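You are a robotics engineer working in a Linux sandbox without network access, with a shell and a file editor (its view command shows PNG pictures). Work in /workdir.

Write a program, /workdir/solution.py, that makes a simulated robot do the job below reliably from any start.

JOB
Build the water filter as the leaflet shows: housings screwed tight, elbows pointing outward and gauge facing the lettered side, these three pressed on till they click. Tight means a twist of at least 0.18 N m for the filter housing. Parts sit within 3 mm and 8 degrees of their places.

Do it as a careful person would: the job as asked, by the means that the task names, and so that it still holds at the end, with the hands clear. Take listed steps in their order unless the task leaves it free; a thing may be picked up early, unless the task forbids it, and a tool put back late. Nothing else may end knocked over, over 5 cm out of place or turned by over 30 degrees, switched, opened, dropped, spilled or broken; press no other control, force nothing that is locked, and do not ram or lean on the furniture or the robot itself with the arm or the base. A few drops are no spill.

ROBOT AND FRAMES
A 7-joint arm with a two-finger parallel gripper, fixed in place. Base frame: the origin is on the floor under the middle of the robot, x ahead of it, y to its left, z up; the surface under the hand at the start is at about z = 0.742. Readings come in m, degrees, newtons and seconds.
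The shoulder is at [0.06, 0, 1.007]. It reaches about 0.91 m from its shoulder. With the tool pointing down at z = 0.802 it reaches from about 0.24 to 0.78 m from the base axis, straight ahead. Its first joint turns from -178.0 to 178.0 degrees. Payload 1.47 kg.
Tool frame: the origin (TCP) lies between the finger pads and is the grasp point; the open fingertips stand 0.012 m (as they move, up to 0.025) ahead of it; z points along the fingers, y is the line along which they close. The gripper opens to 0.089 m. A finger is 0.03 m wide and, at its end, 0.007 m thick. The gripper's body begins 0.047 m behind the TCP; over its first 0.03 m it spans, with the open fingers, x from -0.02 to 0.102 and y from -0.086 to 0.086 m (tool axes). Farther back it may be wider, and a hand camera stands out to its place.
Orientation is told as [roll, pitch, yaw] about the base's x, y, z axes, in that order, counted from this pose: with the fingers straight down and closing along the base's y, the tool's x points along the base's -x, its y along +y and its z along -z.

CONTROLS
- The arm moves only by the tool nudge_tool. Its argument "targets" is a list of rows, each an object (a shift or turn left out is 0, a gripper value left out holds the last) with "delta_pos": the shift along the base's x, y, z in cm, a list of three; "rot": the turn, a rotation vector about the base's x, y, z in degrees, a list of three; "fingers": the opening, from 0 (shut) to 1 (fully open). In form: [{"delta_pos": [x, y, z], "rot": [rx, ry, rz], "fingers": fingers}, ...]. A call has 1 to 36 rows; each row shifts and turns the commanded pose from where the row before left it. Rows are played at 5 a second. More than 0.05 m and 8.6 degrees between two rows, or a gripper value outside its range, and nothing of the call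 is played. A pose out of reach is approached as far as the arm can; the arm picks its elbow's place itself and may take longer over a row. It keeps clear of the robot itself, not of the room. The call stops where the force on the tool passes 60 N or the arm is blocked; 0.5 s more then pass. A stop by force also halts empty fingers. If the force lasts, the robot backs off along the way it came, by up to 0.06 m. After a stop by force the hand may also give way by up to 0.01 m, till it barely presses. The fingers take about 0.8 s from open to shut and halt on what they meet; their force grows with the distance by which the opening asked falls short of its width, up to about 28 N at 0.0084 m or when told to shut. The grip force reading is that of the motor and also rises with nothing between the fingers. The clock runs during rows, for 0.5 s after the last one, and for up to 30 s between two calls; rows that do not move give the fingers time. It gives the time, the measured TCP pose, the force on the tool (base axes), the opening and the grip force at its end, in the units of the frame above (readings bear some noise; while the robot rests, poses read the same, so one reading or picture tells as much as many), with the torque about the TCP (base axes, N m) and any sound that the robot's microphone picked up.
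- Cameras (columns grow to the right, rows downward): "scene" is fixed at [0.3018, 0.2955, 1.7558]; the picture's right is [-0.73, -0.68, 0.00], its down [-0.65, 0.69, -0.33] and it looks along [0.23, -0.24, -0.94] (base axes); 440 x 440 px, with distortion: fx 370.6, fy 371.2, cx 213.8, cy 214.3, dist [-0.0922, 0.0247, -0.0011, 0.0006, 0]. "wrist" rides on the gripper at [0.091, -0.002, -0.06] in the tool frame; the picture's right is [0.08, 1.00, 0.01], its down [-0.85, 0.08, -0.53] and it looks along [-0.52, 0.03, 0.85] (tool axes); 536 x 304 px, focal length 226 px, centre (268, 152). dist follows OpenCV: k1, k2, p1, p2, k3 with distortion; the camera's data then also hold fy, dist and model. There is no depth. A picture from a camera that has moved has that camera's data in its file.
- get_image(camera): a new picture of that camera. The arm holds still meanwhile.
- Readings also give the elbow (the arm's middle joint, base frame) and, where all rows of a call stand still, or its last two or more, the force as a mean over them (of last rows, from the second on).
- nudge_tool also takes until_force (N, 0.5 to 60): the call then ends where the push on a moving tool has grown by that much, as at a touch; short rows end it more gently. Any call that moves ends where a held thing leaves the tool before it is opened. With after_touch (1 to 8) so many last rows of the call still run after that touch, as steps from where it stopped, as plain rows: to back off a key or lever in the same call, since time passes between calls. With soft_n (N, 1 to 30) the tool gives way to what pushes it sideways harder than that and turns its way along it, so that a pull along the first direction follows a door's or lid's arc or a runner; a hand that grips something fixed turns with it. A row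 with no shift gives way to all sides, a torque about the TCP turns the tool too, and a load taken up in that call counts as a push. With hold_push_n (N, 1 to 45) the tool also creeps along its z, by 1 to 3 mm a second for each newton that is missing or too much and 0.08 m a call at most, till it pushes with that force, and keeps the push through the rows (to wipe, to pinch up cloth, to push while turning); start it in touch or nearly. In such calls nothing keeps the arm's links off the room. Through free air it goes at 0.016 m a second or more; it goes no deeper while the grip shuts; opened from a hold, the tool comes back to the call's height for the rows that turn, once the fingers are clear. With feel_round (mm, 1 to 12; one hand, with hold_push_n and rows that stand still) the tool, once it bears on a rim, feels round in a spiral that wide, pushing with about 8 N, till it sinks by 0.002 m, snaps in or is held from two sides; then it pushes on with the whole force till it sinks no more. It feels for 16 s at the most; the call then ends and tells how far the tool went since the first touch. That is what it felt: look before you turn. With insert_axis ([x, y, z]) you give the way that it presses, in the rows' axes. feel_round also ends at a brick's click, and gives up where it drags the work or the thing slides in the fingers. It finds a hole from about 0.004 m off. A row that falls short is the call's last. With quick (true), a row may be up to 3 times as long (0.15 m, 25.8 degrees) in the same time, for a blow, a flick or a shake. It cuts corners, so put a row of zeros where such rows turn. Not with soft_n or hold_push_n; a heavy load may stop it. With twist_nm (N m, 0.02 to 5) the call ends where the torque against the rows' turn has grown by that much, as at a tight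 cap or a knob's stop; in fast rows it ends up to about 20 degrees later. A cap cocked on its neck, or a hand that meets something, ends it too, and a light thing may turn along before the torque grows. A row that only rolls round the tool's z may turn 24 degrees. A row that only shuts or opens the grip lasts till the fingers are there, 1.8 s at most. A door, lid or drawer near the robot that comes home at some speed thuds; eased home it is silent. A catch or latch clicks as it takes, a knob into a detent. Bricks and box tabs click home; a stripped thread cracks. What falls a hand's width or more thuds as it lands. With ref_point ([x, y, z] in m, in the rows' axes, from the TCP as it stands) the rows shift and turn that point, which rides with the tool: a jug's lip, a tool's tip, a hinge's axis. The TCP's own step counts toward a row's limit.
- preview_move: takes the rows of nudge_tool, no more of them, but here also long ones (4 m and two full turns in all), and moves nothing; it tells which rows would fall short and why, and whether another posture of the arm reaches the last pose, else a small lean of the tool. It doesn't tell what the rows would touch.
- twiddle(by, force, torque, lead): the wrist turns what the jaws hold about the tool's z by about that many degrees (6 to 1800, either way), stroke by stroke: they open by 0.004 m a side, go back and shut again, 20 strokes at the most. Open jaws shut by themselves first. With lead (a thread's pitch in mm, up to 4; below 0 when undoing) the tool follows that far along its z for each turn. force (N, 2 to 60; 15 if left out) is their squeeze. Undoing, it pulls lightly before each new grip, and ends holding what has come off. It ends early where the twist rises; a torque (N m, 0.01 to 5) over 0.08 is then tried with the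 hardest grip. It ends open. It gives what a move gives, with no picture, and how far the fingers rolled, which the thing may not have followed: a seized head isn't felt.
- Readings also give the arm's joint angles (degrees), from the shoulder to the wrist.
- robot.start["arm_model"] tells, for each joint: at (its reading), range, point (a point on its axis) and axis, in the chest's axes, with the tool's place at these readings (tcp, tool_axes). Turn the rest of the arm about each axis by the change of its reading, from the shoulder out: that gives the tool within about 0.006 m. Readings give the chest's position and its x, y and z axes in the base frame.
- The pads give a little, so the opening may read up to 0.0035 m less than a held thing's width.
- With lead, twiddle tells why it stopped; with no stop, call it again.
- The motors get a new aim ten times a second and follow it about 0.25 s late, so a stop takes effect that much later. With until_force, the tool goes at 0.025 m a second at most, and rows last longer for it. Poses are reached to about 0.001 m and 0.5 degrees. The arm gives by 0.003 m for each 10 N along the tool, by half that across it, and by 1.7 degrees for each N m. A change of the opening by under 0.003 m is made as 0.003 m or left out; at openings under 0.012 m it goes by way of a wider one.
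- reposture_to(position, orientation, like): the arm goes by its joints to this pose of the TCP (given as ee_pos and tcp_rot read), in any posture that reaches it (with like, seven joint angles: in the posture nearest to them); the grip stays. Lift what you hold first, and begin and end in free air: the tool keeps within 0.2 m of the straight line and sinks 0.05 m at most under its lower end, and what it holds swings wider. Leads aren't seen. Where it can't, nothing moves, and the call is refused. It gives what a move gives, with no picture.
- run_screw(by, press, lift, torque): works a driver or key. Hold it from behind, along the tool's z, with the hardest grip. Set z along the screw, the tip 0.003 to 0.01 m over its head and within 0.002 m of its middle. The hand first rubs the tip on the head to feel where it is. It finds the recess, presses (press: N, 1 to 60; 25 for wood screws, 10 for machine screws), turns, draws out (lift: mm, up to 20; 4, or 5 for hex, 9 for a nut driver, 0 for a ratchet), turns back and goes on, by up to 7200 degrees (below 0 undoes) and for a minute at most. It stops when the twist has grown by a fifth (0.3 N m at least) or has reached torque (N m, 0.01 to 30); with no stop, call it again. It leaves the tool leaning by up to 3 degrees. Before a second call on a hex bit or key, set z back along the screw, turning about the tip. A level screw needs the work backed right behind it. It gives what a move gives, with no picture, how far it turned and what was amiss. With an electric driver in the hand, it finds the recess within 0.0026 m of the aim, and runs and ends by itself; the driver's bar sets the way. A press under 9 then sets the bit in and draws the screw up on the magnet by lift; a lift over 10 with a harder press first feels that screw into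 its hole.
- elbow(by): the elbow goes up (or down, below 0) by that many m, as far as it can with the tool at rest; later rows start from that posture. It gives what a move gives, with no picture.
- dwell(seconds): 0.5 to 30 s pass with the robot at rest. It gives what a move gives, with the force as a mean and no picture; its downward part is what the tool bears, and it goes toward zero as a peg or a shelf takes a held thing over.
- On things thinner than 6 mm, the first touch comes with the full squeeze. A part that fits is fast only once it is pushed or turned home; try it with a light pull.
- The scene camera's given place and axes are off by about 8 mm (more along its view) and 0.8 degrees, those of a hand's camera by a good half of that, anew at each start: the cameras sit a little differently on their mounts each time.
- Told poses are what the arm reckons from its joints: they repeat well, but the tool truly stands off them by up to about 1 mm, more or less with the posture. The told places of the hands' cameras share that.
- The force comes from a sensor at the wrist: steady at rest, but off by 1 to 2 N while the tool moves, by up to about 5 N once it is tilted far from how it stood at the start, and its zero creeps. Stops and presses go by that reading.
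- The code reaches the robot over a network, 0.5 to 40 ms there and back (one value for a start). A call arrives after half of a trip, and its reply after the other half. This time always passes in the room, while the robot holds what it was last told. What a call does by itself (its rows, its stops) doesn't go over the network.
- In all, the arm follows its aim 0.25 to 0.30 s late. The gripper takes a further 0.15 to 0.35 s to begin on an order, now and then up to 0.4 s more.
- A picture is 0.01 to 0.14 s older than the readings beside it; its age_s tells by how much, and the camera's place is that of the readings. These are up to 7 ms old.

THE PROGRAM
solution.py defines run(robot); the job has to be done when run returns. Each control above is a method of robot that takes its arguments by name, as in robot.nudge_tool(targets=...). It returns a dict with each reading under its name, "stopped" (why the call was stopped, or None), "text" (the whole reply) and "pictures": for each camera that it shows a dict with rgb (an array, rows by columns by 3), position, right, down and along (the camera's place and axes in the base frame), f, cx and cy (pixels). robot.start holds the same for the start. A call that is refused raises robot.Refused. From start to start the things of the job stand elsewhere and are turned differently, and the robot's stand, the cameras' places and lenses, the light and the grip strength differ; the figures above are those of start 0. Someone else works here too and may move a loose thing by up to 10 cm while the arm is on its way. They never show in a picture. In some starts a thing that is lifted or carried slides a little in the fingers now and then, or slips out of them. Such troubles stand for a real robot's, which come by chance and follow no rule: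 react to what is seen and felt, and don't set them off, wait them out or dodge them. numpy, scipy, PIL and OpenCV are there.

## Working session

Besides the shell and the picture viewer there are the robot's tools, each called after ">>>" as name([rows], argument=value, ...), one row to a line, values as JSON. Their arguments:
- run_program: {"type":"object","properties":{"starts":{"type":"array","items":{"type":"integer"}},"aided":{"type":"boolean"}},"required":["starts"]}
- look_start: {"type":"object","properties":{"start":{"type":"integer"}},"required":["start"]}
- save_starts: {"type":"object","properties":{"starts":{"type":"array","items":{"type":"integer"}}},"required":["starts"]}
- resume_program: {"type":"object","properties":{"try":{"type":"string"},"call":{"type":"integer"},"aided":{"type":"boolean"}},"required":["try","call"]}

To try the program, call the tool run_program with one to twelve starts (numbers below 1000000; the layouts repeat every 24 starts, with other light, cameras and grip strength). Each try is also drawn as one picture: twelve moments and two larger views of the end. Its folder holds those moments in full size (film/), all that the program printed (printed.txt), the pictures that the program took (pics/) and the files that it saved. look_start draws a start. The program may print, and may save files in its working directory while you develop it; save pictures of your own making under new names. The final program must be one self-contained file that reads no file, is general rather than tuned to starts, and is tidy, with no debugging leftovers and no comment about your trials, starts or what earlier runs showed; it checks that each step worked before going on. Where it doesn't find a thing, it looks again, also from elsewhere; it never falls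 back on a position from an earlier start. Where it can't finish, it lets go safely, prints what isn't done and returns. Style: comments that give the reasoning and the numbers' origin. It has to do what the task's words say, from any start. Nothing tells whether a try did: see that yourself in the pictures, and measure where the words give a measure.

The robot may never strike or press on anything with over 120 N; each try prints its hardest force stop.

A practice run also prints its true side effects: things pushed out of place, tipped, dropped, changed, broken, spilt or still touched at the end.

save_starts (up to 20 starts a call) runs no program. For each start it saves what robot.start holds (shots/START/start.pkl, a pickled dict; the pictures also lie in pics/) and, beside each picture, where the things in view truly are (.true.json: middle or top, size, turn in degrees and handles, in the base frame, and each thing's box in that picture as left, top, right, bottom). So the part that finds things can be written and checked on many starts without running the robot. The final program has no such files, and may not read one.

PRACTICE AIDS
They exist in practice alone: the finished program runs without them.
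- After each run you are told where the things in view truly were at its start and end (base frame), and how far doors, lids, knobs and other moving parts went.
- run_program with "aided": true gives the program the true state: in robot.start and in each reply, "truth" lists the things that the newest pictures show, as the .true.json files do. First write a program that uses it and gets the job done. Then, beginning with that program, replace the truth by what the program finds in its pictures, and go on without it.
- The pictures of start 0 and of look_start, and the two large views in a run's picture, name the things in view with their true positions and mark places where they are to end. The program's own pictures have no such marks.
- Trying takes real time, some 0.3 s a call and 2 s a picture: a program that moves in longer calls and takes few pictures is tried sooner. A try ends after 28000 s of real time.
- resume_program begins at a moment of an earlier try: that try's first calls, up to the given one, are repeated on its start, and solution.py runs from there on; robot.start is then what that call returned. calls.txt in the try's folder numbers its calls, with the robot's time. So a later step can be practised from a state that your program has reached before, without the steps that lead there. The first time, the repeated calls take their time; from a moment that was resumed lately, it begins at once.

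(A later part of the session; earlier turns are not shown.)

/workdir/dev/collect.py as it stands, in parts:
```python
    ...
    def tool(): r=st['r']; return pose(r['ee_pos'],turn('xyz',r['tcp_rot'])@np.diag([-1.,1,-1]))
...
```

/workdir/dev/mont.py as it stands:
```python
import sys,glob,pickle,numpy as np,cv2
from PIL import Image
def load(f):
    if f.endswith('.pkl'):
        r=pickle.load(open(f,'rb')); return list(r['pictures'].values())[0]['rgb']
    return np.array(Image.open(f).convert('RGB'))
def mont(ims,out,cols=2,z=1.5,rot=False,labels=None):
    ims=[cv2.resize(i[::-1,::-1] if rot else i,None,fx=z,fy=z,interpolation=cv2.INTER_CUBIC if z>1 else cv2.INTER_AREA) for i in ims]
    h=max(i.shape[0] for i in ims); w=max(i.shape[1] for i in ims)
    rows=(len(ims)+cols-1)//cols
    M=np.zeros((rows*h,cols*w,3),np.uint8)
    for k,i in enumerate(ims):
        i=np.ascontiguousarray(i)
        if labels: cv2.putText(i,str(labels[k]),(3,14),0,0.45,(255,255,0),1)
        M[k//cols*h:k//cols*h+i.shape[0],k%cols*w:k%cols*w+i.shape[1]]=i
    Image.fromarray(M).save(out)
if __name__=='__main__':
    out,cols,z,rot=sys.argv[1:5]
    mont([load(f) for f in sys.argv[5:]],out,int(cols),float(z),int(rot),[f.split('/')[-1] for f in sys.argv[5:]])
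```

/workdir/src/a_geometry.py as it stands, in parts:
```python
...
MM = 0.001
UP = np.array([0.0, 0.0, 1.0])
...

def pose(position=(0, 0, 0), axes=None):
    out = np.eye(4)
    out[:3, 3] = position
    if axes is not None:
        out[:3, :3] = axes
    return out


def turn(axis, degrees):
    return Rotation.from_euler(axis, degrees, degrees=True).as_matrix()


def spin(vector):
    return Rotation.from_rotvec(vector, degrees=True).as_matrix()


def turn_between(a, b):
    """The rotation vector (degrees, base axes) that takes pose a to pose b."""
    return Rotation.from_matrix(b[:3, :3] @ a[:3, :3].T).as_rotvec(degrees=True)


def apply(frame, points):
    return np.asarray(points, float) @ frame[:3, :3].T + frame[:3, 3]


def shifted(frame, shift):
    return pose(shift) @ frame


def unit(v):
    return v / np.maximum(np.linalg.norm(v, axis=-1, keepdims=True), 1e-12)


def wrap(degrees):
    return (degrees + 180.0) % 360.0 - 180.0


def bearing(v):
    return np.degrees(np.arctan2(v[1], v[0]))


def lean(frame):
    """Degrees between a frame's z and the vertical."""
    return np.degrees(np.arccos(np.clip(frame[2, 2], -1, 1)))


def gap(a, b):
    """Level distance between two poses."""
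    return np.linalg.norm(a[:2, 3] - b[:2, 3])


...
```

```bash
cd /workdir
cat > src/b_shapes.py <<'EOF'
# ------------------------------------------------------------------ shapes
# Every part is a few cylinders. The sizes are millimetres, measured on a kit
# whose sockets are 85 mm apart. A kit is larger or smaller as a whole, so the
# socket spacing that the camera finds scales all of them. A part's origin is
# the middle of its foot, z is up, and x is where a spout or a dial points.

Solid = namedtuple('Solid', 'colour radius low high bore frame')

# Where two colours meet, the earlier one in this list describes the edge.
# 'hidden' only covers other things; 'pale' is white in shade, which may look
# brighter or darker than its ground; 'dark' is any mark on the white head.
COLOURS = ['hidden', 'red', 'green', 'blue', 'orange', 'brass', 'cream',
           'black', 'dark', 'white', 'pale', 'none']


def solid(colour, radius, low, high, at=(0, 0, 0), level=False, bore=0.0):
    """A cylinder or tube, upright or (level) along x."""
    return Solid(COLOURS.index(colour), radius, low, high, bore,
                 pose(at, turn('y', 90 if level else 0)))


def inside_circle(start, way, radius):
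    """The stretch of each ray that lies within `radius` of the z axis."""
    a = (way[:, :2] ** 2).sum(1) + 1e-12
    b = way[:, :2] @ start[:2]
    square = b * b - a * (start[:2] @ start[:2] - radius ** 2)
    root = np.where(square > 0, np.sqrt(abs(square)), -np.inf)
    return (-b - root) / a, (-b + root) / a


class Shape:
    """Solids and straight edges, and the outline that they show to an eye."""

    def __init__(self, solids, lines=()):
        self.solids, self.lines = list(solids), lines

    def colour_at(self, eye, points):
        """The first colour met on the ray from the eye through each point."""
        nearest = np.full(len(points), np.inf)
        colour = np.full(len(points), COLOURS.index('none'))
        for s in self.solids:
            start = (eye - s.frame[:3, 3]) @ s.frame[:3, :3]
            way = (points - eye) @ s.frame[:3, :3] + 1e-9
            ends = (np.array([[s.low], [s.high]]) - start[2]) / way[:, 2]
            enter, leave = inside_circle(start, way, s.radius)
            enter = np.maximum(enter, ends.min(0))
            leave = np.minimum(leave, ends.max(0))
            if s.bore:
                first, last = inside_circle(start, way, s.bore)
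                enter = np.where((first < enter) & (enter < last), last, enter)
            hit = (enter < leave) & (enter < nearest)
            nearest[hit], colour[hit] = enter[hit], s.colour
        return colour

    def edges(self, eye):
        """Points about 2.5 mm apart on all rims and flanks, with tangents."""
        for s in self.solids:
            if COLOURS[s.colour] == 'hidden':
                continue
            axes = s.frame[:3, :3]
            flat = s.high - s.low < 0.5
            for r, z in itertools.product({s.radius, s.bore or s.radius},
                                          {s.high, s.high if flat else s.low}):
                a = np.linspace(0, 2 * np.pi, max(32, int(2.5 * r)), endpoint=False)
                yield (apply(s.frame, np.c_[r * np.cos(a), r * np.sin(a), z + 0 * a]),
                       np.c_[-np.sin(a), np.cos(a), 0 * a] @ axes.T)
            e = (eye - s.frame[:3, 3]) @ axes
            half = np.arccos(min(1.0, s.radius / np.hypot(e[0], e[1])))
            z = np.arange(s.low + 1, s.high - 0.5, 2.5)
            for a in np.arctan2(e[1], e[0]) + np.array([-half, half]):
                foot = s.radius * np.array([np.cos(a), np.sin(a), 0])
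                yield (apply(s.frame, foot + np.outer(z, UP)),
                       np.tile(axes[:, 2], (len(z), 1)))

    def outline(self, eye):
        """Where the colour changes as seen from the eye: points, directions
        out of the describing colour, and that colour."""
        points, tangents = map(np.vstack, zip(*self.edges(eye)))
        out = unit(np.cross(tangents, points - eye))
        a, b = self.colour_at(eye, np.vstack([points - 0.1 * out,
                                              points + 0.1 * out])).reshape(2, -1)
        out[b < a] *= -1
        colour = np.minimum(a, b)
        keep = (a != b) & (colour != COLOURS.index('hidden'))
        parts = [(points[keep], out[keep], colour[keep])]
        for start, end in self.lines:
            line = np.linspace(start, end, int(np.linalg.norm(end - start) / 6))[1:-1]
            line = line[self.colour_at(eye, line) == COLOURS.index('none')]
            parts.append((line, unit(np.cross(end - start, line - eye)),
                          np.full(len(line), COLOURS.index('pale'))))
        return [np.concatenate(column) for column in zip(*parts)]

    def hull(self):
        """Points that span the shape."""
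        return np.vstack([points for points, _ in self.edges(np.full(3, 500.0))])


# The head: origin at the middle dot on its top face; seen from the lettered
# side, x runs to the right and y away, toward the sockets.
PITCH = 85.0
DOTS = np.array([[-PITCH, 0, 0], [0, 0, 0], [PITCH, 0, 0]])
SOCKETS = DOTS + [0, 41.5, 0]
INLET_PIN, GAUGE_PIN, OUTLET_PIN = PINS = np.array(
    [[-123.5, -15.7, 0], [42.5, -17.7, 0], [123.5, -15.7, 0]])
CORNERS = np.array([[-141.5, -35.2, 0], [141.5, -35.2, 0],
                    [141.5, 81.6, 0], [-141.5, 81.6, 0]])
HEAD_HEIGHT, COLLAR_TOP, SPIGOT_TOP, PIN_TOP = 30.7, 11.7, 26.0, 13.0
TRAY_FLOOR, TRAY_RIM = 4 * MM, 14 * MM      # over the table, for any kit


def head_shape(mounted=()):
    """The head, covered where the mounted (shape, seat) pairs are."""
    solids = [solid('dark', 8.3, 0, 0.01, dot) for dot in DOTS]
    solids += [solid('hidden', 5.5, 0, PIN_TOP, pin) for pin in PINS]
    for at in SOCKETS:
        solids.append(solid('hidden', 7, 0, SPIGOT_TOP, at))
        if all(np.linalg.norm(seat[:2, 3] - at[:2]) > 1 for _, seat in mounted):
            # An empty collar's mouth is a shaded disc in a bright rim.
            solids.append(solid('dark', 20.1, COLLAR_TOP, COLLAR_TOP + 0.01, at))
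    for shape, seat in mounted:
        solids += [s._replace(colour=COLOURS.index('hidden'), radius=s.radius + 1,
                              frame=seat @ s.frame) for s in shape.solids]
    return Shape(solids, list(zip(CORNERS, np.roll(CORNERS, -1, 0))))


# keys:   (colour, point) pairs by which a part is first noticed
# rests:  the ways in which it can lie, other than upright
# width, middle: the grip's width and the point between the pads
# tips:   the fingertips' height over the foot in an upright grip
# side:   None if round, else the bearing of the camera's side in the grip
Kind = namedtuple('Kind', 'name shape keys rests width middle tips side')
ON_SIDE, UPSIDE_DOWN = turn('x', 90), turn('x', 180)


def cartridge(name, colour):
    shape = Shape([solid('pale', 18.2, 0, 7.3), solid(colour, 17.7, 7.3, 76.8),
                   solid('pale', 18.2, 76.8, 83.6), solid('pale', 7.3, 83.6, 92.5)])
    return Kind(name, shape, [(colour, (0, 0, 30))], [ON_SIDE], 36.0, (0, 0, 62), 55, None)


def elbow(name, body, lid, side):
    # Held from spout to back: gripped across the spout, the hand would
    # stand where the end housing is.
    shape = Shape([solid(body, 10.4, 0, 32.5), solid(lid, 9.7, 32.5, 33.3),
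                   solid(body, 7.7, 5, 19.9, (0, 0, 23.2), level=True)])
    return Kind(name, shape, [(lid, (0, 0, 28))], [ON_SIDE, ON_SIDE.T, UPSIDE_DOWN],
                30.2, (4.8, 0, 22), 12, side)


WASHER = Kind('seat washer', Shape([solid('red', 16.6, 0.3, 8.7, bore=6.3)]),
              [('red', (11, 0, 4.5))], [ON_SIDE], 33.2, (0, 0, 4.5), 2.2, None)
CAP = Kind('end cap', Shape([solid('green', 13.8, 0, 12.6), solid('green', 12.8, 12.6, 13.7)]),
           [('green', (0, 0, 7))], [ON_SIDE, UPSIDE_DOWN], 27.5, (0, 0, 7), 3, None)
HOUSING = Kind('filter housing',
               Shape([solid('blue', 29.3, 0, 15, bore=24.1), solid('blue', 28.1, 110.5, 114.4),
                      solid('blue', 23, 114.4, 117), solid('blue', 18.6, 117, 133)]),
               [('blue', (0, 0, 120))], [ON_SIDE, UPSIDE_DOWN], 37.3, (0, 0, 126), 121, None)
GAUGE = Kind('pressure gauge',
             Shape([solid('brass', 11.4, 0, 17),
                    solid('black', 19.6, -9.4, 9.2, (0, 0, 38.7), level=True),
                    solid('white', 18, 9.2, 9.3, (0, 0, 38.7), level=True)]),
             [('black', (-4, 0, 52)), ('brass', (0, 0, 7))], [turn('y', 90), turn('y', -90)],
             39.3, (0, 0, 38.7), 26, 0)
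CARTRIDGES = {'cream': cartridge('sediment cartridge', 'cream'),
              'black': cartridge('carbon cartridge', 'black'),
              'orange': cartridge('softener cartridge', 'orange')}
INLET = elbow('inlet elbow', 'blue', 'blue', 90)
OUTLET = elbow('outlet elbow', 'pale', 'white', -90)


EOF
cat > src/c_vision.py <<'EOF'
# ------------------------------------------------------------------ vision

# Hue range (degrees) and saturation range of each paint, after white balance.
PAINTS = {'red': (-28, 16, 0.35, 2), 'green': (90, 160, 0.25, 2),
          'blue': (192, 245, 0.33, 2), 'orange': (8, 42, 0.48, 2),
          'brass': (25, 60, 0.45, 2), 'cream': (20, 75, 0.17, 0.5)}
# The step in log brightness that counts as a full edge for unpainted things.
STEPS = {'black': -0.5, 'dark': -0.12, 'white': 0.2, 'pale': 0.15}


def tip_reach(opening):
    """How far the fingertips stand ahead of the TCP. They swing on 55 mm
    links, from the given 12 mm when open to 25 mm when shut."""
    return np.sqrt(0.055 ** 2 - (opening / 2 - 0.009) ** 2) - 0.030


def ramp(value, middle, width):
    return np.clip(0.5 + (value - middle) / width, 0, 1)


def sample(image, pixels, way=cv2.INTER_LINEAR):
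    """An image's values at an array of pixels of two or three dimensions."""
    pixels = np.clip(pixels, -9, 9999).astype(np.float32)
    if pixels.ndim == 2:
        return ndimage.map_coordinates(image, pixels.T[::-1], order=1, mode='nearest')
    return cv2.remap(image, pixels, None, way, borderMode=cv2.BORDER_REPLICATE)


class View:
    """A picture of the hand camera, with the hand's state at that time."""

    def __init__(self, picture, tool, opening, mount):
        self.told = pose(picture['position'], np.stack(
            [picture[k] for k in ('right', 'down', 'along')], 1))
        self.camera = self.told @ mount
        self.focal = picture['f']
        self.centre = np.array([picture['cx'], picture['cy']]) - 0.5
        self.tool, self.opening = tool, opening
        self.rgb = picture['rgb'].astype(np.float32)
        # Table, trays and head are grey or white and fill most of any view.
        some = self.rgb[::4, ::4].reshape(-1, 3)
        some = some[(some.min(1) > 0.6 * some.max(1)) & (some.min(1) > 40)
                    & (some.max(1) < 245)]
        if len(some):
            self.rgb /= np.median(some / some.mean(1, keepdims=True), 0)
        self.soft = cv2.GaussianBlur(self.rgb, (0, 0), 0.6)
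        self.hue = cv2.cvtColor(self.soft, cv2.COLOR_RGB2HSV)[..., 0]
        self.least, self.most = self.soft.min(2), self.soft.max(2)
        # The 10 keeps the grain in dark places from passing for colour.
        self.saturation = (self.most - self.least) / (self.most + 10)
        self.tints = {}

    @property
    def eye(self):
        return self.camera[:3, 3]

    def project(self, points):
        p = (points - self.eye) @ self.camera[:3, :3]
        return self.centre + self.focal * p[..., :2] / np.maximum(p[..., 2:], 1e-4)

    def sees(self, points):
        """Which points are in the picture and not behind a finger."""
        pixels = self.project(points)
        free = ((pixels > 2) & (pixels < np.array(self.hue.shape[::-1]) - 3)).all(-1)
        start = (self.eye - self.tool[:3, 3]) @ self.tool[:3, :3]
        way = (points - self.eye) @ self.tool[:3, :3] + 1e-9
        y, z = self.opening / 2, tip_reach(self.opening)
        finger = [[-0.016, y - 0.0004, z - 0.05], [0.016, y + 0.014, z + 0.001]]
        links = [[-0.02, y, -0.07], [0.02, y + 0.045, z - 0.04]]
        for box, side in itertools.product((finger, links), (1, -1)):
            ends = (np.multiply(box, [1, side, 1]) - start)[:, None] / way
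            free &= ends.min(0).max(1) > np.minimum(ends.max(0).min(1), 1)
        return free

    def tint(self, colour):
        """An image that rises by about 1 on entering the given colour."""
        if colour not in self.tints:
            if colour in PAINTS:
                first, last, weak, strong = PAINTS[colour]
                off = abs(wrap(self.hue - (first + last) / 2))
                image = (ramp(off, (last - first) / 2, -10)
                         * ramp(self.saturation, weak, 0.6 * weak)
                         * ramp(self.saturation, strong, -0.1))
            else:
                light = self.most if colour == 'black' else self.least
                image = np.log(light + 10) / STEPS[colour]
            self.tints[colour] = image.astype(np.float32)
        return self.tints[colour]

    def patches(self, colour, distance):
        """A mask of where a part of this colour may be."""
        tint = self.tint(colour)
        if colour in PAINTS:
            return tint > 0.5
        # Black and white only count against what lies some 25 mm around.
        size = int(0.05 * self.focal / distance)
        ground = cv2.morphologyEx(tint, cv2.MORPH_OPEN, np.ones((size, size)))
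        return ndimage.binary_opening((tint - ground > 1.2) & (self.saturation < 0.3),
                                      iterations=max(1, size // 16))

    def contrast(self, colours, inner, outer):
        """0 to 1: how well each pair of pixels straddles an edge of its colour."""
        out = np.zeros(inner.shape[:-1])
        for index in np.unique(colours):
            rows, colour = colours == index, COLOURS[index]
            step = sample(self.tint(colour), inner[rows]) - sample(self.tint(colour), outer[rows])
            if colour in PAINTS:
                step = step * 1.5
            out[rows] = np.clip(abs(step) if colour == 'pale' else step, 0, 1)
            if colour in ('black', 'white', 'pale'):
                out[rows] *= ramp(sample(self.saturation, inner[rows]), 0.35, -0.2)
        return out

    def outline(self, shape, frame):
        """The visible outline of a shape at `frame` (which includes its scale):
        own points, pixels, outward image normals and colours."""
        points, out, colours = shape.outline(apply(np.linalg.inv(frame), self.eye))
        keep = self.sees(apply(frame, points))
        points, out = points[keep], out[keep]
        pixels = self.project(apply(frame, points))
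        along = np.cross(out, points - apply(np.linalg.inv(frame), self.eye))
        along = unit(self.project(apply(frame, points + 0.1 * unit(along))) - pixels)
        normals = self.project(apply(frame, points + 0.1 * out)) - pixels
        normals -= along * (normals * along).sum(1, keepdims=True)
        return points, pixels, unit(normals), colours[keep]

    def find_edges(self, shape, frame, reach):
        """Pair the outline with the picture's edges up to `reach` pixels off:
        own points, edge pixels, normals and weights."""
        points, pixels, normals, colours = self.outline(shape, frame)
        if not len(points):
            return points, pixels, normals, np.zeros(0)
        steps = np.arange(-reach - 2, reach + 2.01, 0.2)
        across = normals[:, None]
        line = pixels[:, None] + steps[:, None] * across
        slope = np.linalg.norm(ndimage.gaussian_filter1d(
            sample(self.rgb, line, cv2.INTER_CUBIC), 3, axis=1, order=1), axis=2) / 0.2
        peak = ((slope >= np.roll(slope, 1, 1)) & (slope > np.roll(slope, -1, 1))
                & (abs(steps) <= reach))
        weight = (peak * slope / (slope + 10)
                  * self.contrast(colours, line - 1.5 * across, line + 1.5 * across))
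        best = np.arange(len(points)), (weight * np.exp(-0.5 * (steps / reach) ** 2)).argmax(1)
        return points, line[best], normals, weight[best]


def scaled(frame, size):
    """A frame that also takes a shape's millimetres to metres."""
    return frame @ np.diag([size, size, size, 1.0])


def agreement(shape, frame, size, views, shifts=np.zeros((1, 3)), margin=0.0):
    """The share of the outline that the pictures bear out, for each shift.
    `margin` (m) widens the test for a coarse search."""
    total, count = np.zeros(len(shifts)), 0
    for view in views:
        points, _, normals, colours = view.outline(shape, scaled(frame, size))
        if not len(points):
            continue
        pixels = view.project(apply(scaled(frame, size), points)[:, None] + shifts)
        width = max(1.5, margin * view.focal / np.linalg.norm(frame[:3, 3] - view.eye))
        across = width * normals[:, None]
        # Shaded white proves little, as any edge will do for it.
        weight = np.where(colours == COLOURS.index('pale'), 0.4, 1.0)
        total += weight @ view.contrast(colours, pixels - across, pixels + across)
        count += weight.sum()
    return total / max(count, 15)


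def fit(shape, frame, size, views, slack, about=None, reach=5.0):
    """Move a shape onto its edges in the pictures; gives pose and agreement.
    slack is how far it is expected to be off: three shifts (mm) and three
    turns (degrees) in the frame `about`, by default base axes at its origin."""
    about = pose(frame[:3, 3]) if about is None else about
    local = np.linalg.inv(about) @ frame

    def moved(x):
        x = x * slack
        return about @ pose(x[:3] * MM, spin(x[3:])) @ local

    def misses(x, pairs):
        at = scaled(moved(x), size)
        return np.concatenate([((view.project(apply(at, points)) - edges) * normals).sum(1)
                               for view, (points, edges, normals, _) in zip(views, pairs)])

    x = np.zeros(6)
    for span in np.geomspace(reach, 1.5, 6):
        pairs = [view.find_edges(shape, scaled(moved(x), size), span) for view in views]
        strength = np.concatenate([pair[3] for pair in pairs])
        miss = misses(x, pairs)
        slopes = np.stack([misses(x + 0.01 * e, pairs) - miss for e in np.eye(6)], 1) / 0.01
        step = np.zeros(6)
        for tolerance in span * np.array([1, 0.5, 0.3, 0.3]):
            weighted = slopes.T * strength / (1 + ((miss + slopes @ step) / tolerance) ** 2)
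            step = -np.linalg.solve(weighted @ slopes + np.eye(6), weighted @ miss + x)
        x += step
    return moved(x), agreement(shape, moved(x), size, views)[0]


def resting(kind, axes, size):
    """The pose of a part that lies turned by `axes` on the plane z = 0."""
    return pose(-UP * size * (kind.shape.hull() @ axes[2]).min(), axes)


def search(kind, size, views, spots, rests, sink=1.0):
    """All places among `spots` (points of the ground, sure to `sink` mm) where
    a part rests, as (agreement, pose), the best first."""
    guesses = []
    for axes, (colour, key) in itertools.product(rests, kind.keys):
        rest = resting(kind, axes, size)
        key = apply(scaled(rest, size), key)
        points = spots + key[2] * UP
        votes, seen = np.zeros(len(points)), np.zeros(len(points))
        for view in views:
            mask = view.patches(colour, 1.2 * (view.eye[2] - points[0, 2]))
            visible = view.sees(points)
            votes += visible * sample(mask.astype(np.float32), view.project(points))
            seen += visible
        points = points[votes > np.maximum(0.5, 0.55 * seen)]
        # Within a 3 cm cell a part shows the same outline, only shifted.
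        cells = np.floor(points[:, :2] / 0.03) @ [1, 1000]
        turns = [0] if kind.side is None and abs(axes[2, 2]) > 0.9 else range(0, 360, 15)
        for cell in np.unique(cells):
            group = points[cells == cell]
            middle = group.mean(0)
            near = sorted((v for v in views if v.sees(middle[None])[0]),
                          key=lambda v: np.linalg.norm(v.eye - middle))[:3]
            for yaw in turns:
                frame = pose(middle, turn('z', yaw)) @ shifted(rest, -key)
                scores = agreement(kind.shape, frame, size, near, group - middle, 2.5 * MM)
                guesses.append((scores.max(), shifted(frame, group[scores.argmax()] - middle),
                                near))
    found, tried = [], []
    for score, frame, near in sorted(guesses, key=lambda g: -g[0]):
        if score > 0.3 and len(tried) < 20 and sum(gap(frame, t) < 0.02 for t in tried) < 4:
            tried.append(frame)
            rock = 0 if lean(frame) < 10 else 5     # a lying part is not quite level
            found.append(fit(kind.shape, frame, size, near, (5, 5, sink, rock, rock, 15))[::-1])
    best = []
    for score, frame in sorted(found, key=lambda f: -f[0]):
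        if all(gap(frame, other) > 0.022 for _, other in best):
            best.append((score, frame))
    return best


def dot_places(view, height):
    """Round marks of a dot's size on a white ground, in the plane at `height`."""
    step = 1.25 * MM
    line = np.arange(-0.35, 0.35, step)
    grid = np.stack(np.broadcast_arrays(view.eye[0] + line[:, None],
                                        view.eye[1] + line, height), -1)
    plan = sample(view.tint('dark'), view.project(grid))
    steps = []
    for a in np.arange(12) * np.pi / 6:
        ring = [np.roll(plan, np.round(r * MM / step * np.array([np.cos(a), np.sin(a)]))
                        .astype(int), (0, 1)) for r in (6, 7.5, 11.5)]
        steps.append(np.clip(np.maximum(ring[0], ring[1]) - ring[2], -3, 3))
    # Darker than the ground in every direction, and evenly so.
    roundness = cv2.GaussianBlur(np.min(steps, 0) + np.mean(steps, 0), (0, 0), 1)
    peaks = (roundness == ndimage.maximum_filter(roundness, 13)) & (roundness > 1)
    return grid[peaks][np.argsort(-roundness[peaks])[:16]]


def find_head(view, shape, height):
    """The head in one picture, from any two dots: (agreement, pose, size)."""
    guesses = []
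    for a, b in itertools.permutations(dot_places(view, height), 2):
        for first, second in itertools.combinations(DOTS, 2):
            size = np.linalg.norm(b - a) / (second - first)[0]
            if 0.82 * MM < size < 1.2 * MM:
                frame = pose(a, turn('z', bearing(b - a))) @ pose(-size * first)
                guesses.append((agreement(shape, frame, size, [view], margin=2 * MM)[0],
                                frame, size))
    found = [(0.0, None, None)]
    for _, frame, size in sorted(guesses, key=lambda g: -g[0])[:4]:
        frame, score = fit(shape, frame, size, [view], (5, 5, 5, 0.7, 0.7, 3), reach=4)
        found.append((score, frame, size))
    return max(found, key=lambda f: f[0])


def calibrate(sightings):
    """The camera's true seat on the hand, and the head's pose and size, from
    (view, pose, size) sightings of the head from several sides."""
    pairs = [view.find_edges(head_shape(), scaled(frame, size), 1.5)
             for view, frame, size in sightings]
    _, first, first_size = sightings[-1]

    def unpack(x):
        return (pose(x[:3] * MM, spin(x[3:6])),
                pose(first[:3, 3] + x[6:9] * MM, turn('z', bearing(first[:3, 0]) + x[9])),
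                first_size * (1 + x[10] / 100))

    def misses(x):
        mount, head, size = unpack(x)
        # The seat is off by some 5 mm and 0.5 degrees, each told pose by 0.3 mm
        # (weighted up, since the errors along an edge are not independent).
        out = [x[:3] / 5, x[3:6] / 0.5, np.repeat(x[11:], 16)]
        for (view, _, _), (points, edges, normals, weight), error in zip(
                sightings, pairs, x[11:].reshape(-1, 3)):
            view.camera = view.told @ mount
            pixels = view.project(apply(scaled(head, size), points) + error * MM)
            out.append(((pixels - edges) * normals).sum(1) * np.sqrt(weight))
        return np.concatenate(out)

    x = least_squares(misses, np.zeros(11 + 3 * len(sightings))).x
    return unpack(least_squares(misses, x, loss='soft_l1', f_scale=0.5).x)


EOF
cat > dev/util.py <<'EOF'
import sys,pickle,glob,time,os
sys.path.insert(0,'/workdir/dev')
os.environ['OMP_NUM_THREADS']='1'; os.environ['OPENBLAS_NUM_THREADS']='1'
from mont import mont
for f in sorted(glob.glob('/workdir/src/*.py')): exec(compile(open(f).read(),f,'exec'))
np.set_printoptions(precision=2,suppress=True,linewidth=170)
KINDS={k.name:k for k in [WASHER,CAP,HOUSING,GAUGE,INLET,OUTLET,*CARTRIDGES.values()]}
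def crop(view,items,W=240,H=240,pad=14):
    uv=np.vstack([view.outline(s,f)[1] for s,f in items]) if items else np.zeros((0,2))
    box=uv if len(uv) and pad is not None else np.array([[0,0],[536,304.]]); pad=pad or 0
    c=(box.min(0)+box.max(0))/2; k=min(W/(np.ptp(box[:,0])+pad),H/(np.ptp(box[:,1])+pad))
    A=np.array([[-k,0,W/2+k*c[0]],[0,-k,H/2+k*c[1]]]); im=cv2.warpAffine(np.clip(view.rgb,0,255).astype(np.uint8),A,(W,H),flags=cv2.INTER_CUBIC)
    for q in uv@A[:,:2].T+A[:,2]: cv2.circle(im,tuple(np.round(q).astype(int).tolist()),1,(255,0,255),-1)
    return im
def true_pose(t,size):
    yaw=t['yaw']+(180 if 'elbow' in t['name'] else -90 if 'gauge' in t['name'] else 0)
    P=pose([*t['centre'][:2],t['foot_top_z'][0]],turn('z',yaw))
    if 'elbow' in t['name']: P=P@pose([-4.8*size,0,0])
    if 'head' in t['name']: P=P@pose([0,-23.2*size,HEAD_HEIGHT*size])
    return P
def err(P,Q): return np.r_[(P-Q)[:3,3]*1e3,wrap(bearing(P[:3,0])-bearing(Q[:3,0]))].round(1)
EOF
cat > dev/t1.py <<'EOF'
from util import *
for n in sys.argv[1:]:
    D=pickle.load(open(f'runs/009_start{n}/rec.pkl','rb')); t0=time.time()
    V=[View(r['pic'],r['tool'],r['w'],np.eye(4)) for r in D['rec']]
    F=[find_head(v,head_shape(),.773) for v in V[:13]]
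    print(n,'head scores',np.array([f[0] for f in F]),round(time.time()-t0,1))
    mount,head,size=calibrate([(v,f[1],f[2]) for v,f in zip(V,F) if f[0]>.6])
    th=[t for t in D['truth'] if 'head' in t['name']][0]
    print('  mount',mount[:3,3]*1e3,turn_between(np.eye(4),mount),'size',round(size*294,4),th['size'][0],'err',err(head,true_pose(th,size)),round(time.time()-t0,1))
    pickle.dump((mount,head,size),open(f'runs/009_start{n}/cal.pkl','wb'))
    for v in V: v.camera=v.told@mount
    print('  per view',np.abs([err(fit(head_shape(),head,size,[v],(5,5,1,.1,.1,3))[0],head) for v,f in zip(V,F) if f[0]>.6]).max(0))
EOF
(python3 dev/t1.py 1 3 4 > tmp/o1 2>&1 & python3 dev/t1.py 6 7 9 > tmp/o2 2>&1; wait; cat tmp/o1 tmp/o2)
```

```text
1 head scores [0.73 0.93 0.93 0.96 0.99 0.98 0.96 0.97 0.97 0.99 0.83 0.97 1.  ] 6.6
  mount [ 2.37 -1.26 -1.54] [-0.06  0.    0.02] size 0.2863 0.283 err [-0.7  1.9 -1.  -0.1] 9.1
  per view [0.4 1.5 0.9 0.2]
3 head scores [0.91 0.91 0.9  0.91 1.   0.96 0.95 0.99 0.98 0.99 0.98 0.99 0.99] 6.0
  mount [ 1.7  -0.12 -7.  ] [-0.31  0.03 -0.12] size 0.2874 0.286 err [-0.2 -0.3  1.2 -0.4] 6.4
  per view [0.3 0.3 0.6 0.1]
4 head scores [0.87 0.91 0.92 0.54 0.42 0.98 0.95 0.96 0.97 0.99 0.97 0.98 1.  ] 5.7
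  mount [ 1.81  0.12 -3.72] [-0.08 -0.24 -0.28] size 0.2933 0.292 err [-0.6 -0.3  0.8  0.4] 6.0
  per view [0.6 0.3 0.8 0.2]
6 head scores [0.87 0.81 0.86 0.9  0.97 0.95 0.92 0.95 0.95 1.   0.71 0.96 0.99] 6.4
  mount [ 0.57  1.08 -2.33] [ 0.09  0.05 -0.42] size 0.2981 0.297 err [-0.6 -1.   0.9 -0. ] 7.9
  per view [0.4 0.4 0.7 0.1]
7 head scores [0.91 0.92 0.96 0.97 0.58 0.98 0.98 0.98 0.98 0.99 0.75 0.98 1.  ] 5.4
  mount [-7.32 -1.68 -5.62] [-0.5   0.13 -0.41] size 0.3171 0.314 err [-0.8 -0.1 -0.4  0.1] 5.9
  per view [0.3 0.7 0.6 0.1]
9 head scores [0.93 0.92 0.93 0.94 0.85 0.98 0.96 0.93 0.98 0.99 0.56 0.98 0.99] 5.3
  mount [ 5.42  5.2  -3.91] [-0.26  0.67 -0.25] size 0.3107 0.308 err [-0.3  0.   1.   0.2] 6.2
  per view [0.4 0.7 0.6 0.1]
```

```bash
cd /workdir && ls -la . src dev runs
```

```text
.:
total 52
drwxr-xr-x  9 agent agent 4096 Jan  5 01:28 .
drwxr-xr-x 22 root  root  4096 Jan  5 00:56 ..
drwxr-xr-x  2 agent agent 4096 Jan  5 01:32 dev
drwxr-xr-x  2 agent agent 4096 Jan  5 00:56 pics
drwxr-xr-x 15 agent agent 4096 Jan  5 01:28 runs
drwxr-xr-x 14 agent agent 4096 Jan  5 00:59 shots
-rw-r--r--  1 agent agent 4396 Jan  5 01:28 solution.py
drwxr-xr-x  2 agent agent 4096 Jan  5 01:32 src
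drwxr-xr-x  3 agent agent 4096 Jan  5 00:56 start0
drwxr-xr-x  2 agent agent 4096 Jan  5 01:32 tmp

dev:
total 56
drwxr-xr-x 2 agent agent 4096 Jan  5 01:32 .
drwxr-xr-x 9 agent agent 4096 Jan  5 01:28 ..
-rw-r--r-- 1 agent agent  256 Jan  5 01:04 cal0.npy
-rw-r--r-- 1 agent agent 1782 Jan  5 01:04 cal0.py
-rw-r--r-- 1 agent agent 2454 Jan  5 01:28 collect.py
-rw-r--r-- 1 agent agent 2139 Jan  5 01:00 lib0.py
-rw-r--r-- 1 agent agent 1799 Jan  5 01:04 meas.py
-rw-r--r-- 1 agent agent  986 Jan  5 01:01 mont.py
-rw-r--r-- 1 agent agent  846 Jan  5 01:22 ortho.py
-rw-r--r-- 1 agent agent 1156 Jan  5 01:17 phys.py
-rw-r--r-- 1 agent agent 6278 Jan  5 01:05 shape.py
-rw-r--r-- 1 agent agent  865 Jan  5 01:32 t1.py
-rw-r--r-- 1 agent agent 1376 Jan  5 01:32 util.py

runs:
total 60
drwxr-xr-x 15 agent agent 4096 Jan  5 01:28 .
drwxr-xr-x  9 agent agent 4096 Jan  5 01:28 ..
drwxr-xr-x  3 agent agent 4096 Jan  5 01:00 002_start1
drwxr-xr-x  4 agent agent 4096 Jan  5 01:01 003_start0
drwxr-xr-x  4 agent agent 4096 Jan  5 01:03 004_start0
drwxr-xr-x  4 agent agent 4096 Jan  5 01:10 005_start0
drwxr-xr-x  4 agent agent 4096 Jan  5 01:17 006_start0
drwxr-xr-x  4 agent agent 4096 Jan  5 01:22 007_start0
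drwxr-xr-x  4 agent agent 4096 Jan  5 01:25 008_start0
drwxr-xr-x  4 agent agent 4096 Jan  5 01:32 009_start1
drwxr-xr-x  4 agent agent 4096 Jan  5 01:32 009_start3
drwxr-xr-x  4 agent agent 4096 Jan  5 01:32 009_start4
drwxr-xr-x  4 agent agent 4096 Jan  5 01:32 009_start6
drwxr-xr-x  4 agent agent 4096 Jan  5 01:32 009_start7
drwxr-xr-x  4 agent agent 4096 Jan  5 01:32 009_start9

src:
total 40
drwxr-xr-x 2 agent agent  4096 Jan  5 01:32 .
drwxr-xr-x 9 agent agent  4096 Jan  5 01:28 ..
-rw-r--r-- 1 agent agent  1942 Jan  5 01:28 a_geometry.py
-rw-r--r-- 1 agent agent  8736 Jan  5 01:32 b_shapes.py
-rw-r--r-- 1 agent agent 15258 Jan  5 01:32 c_vision.py
```

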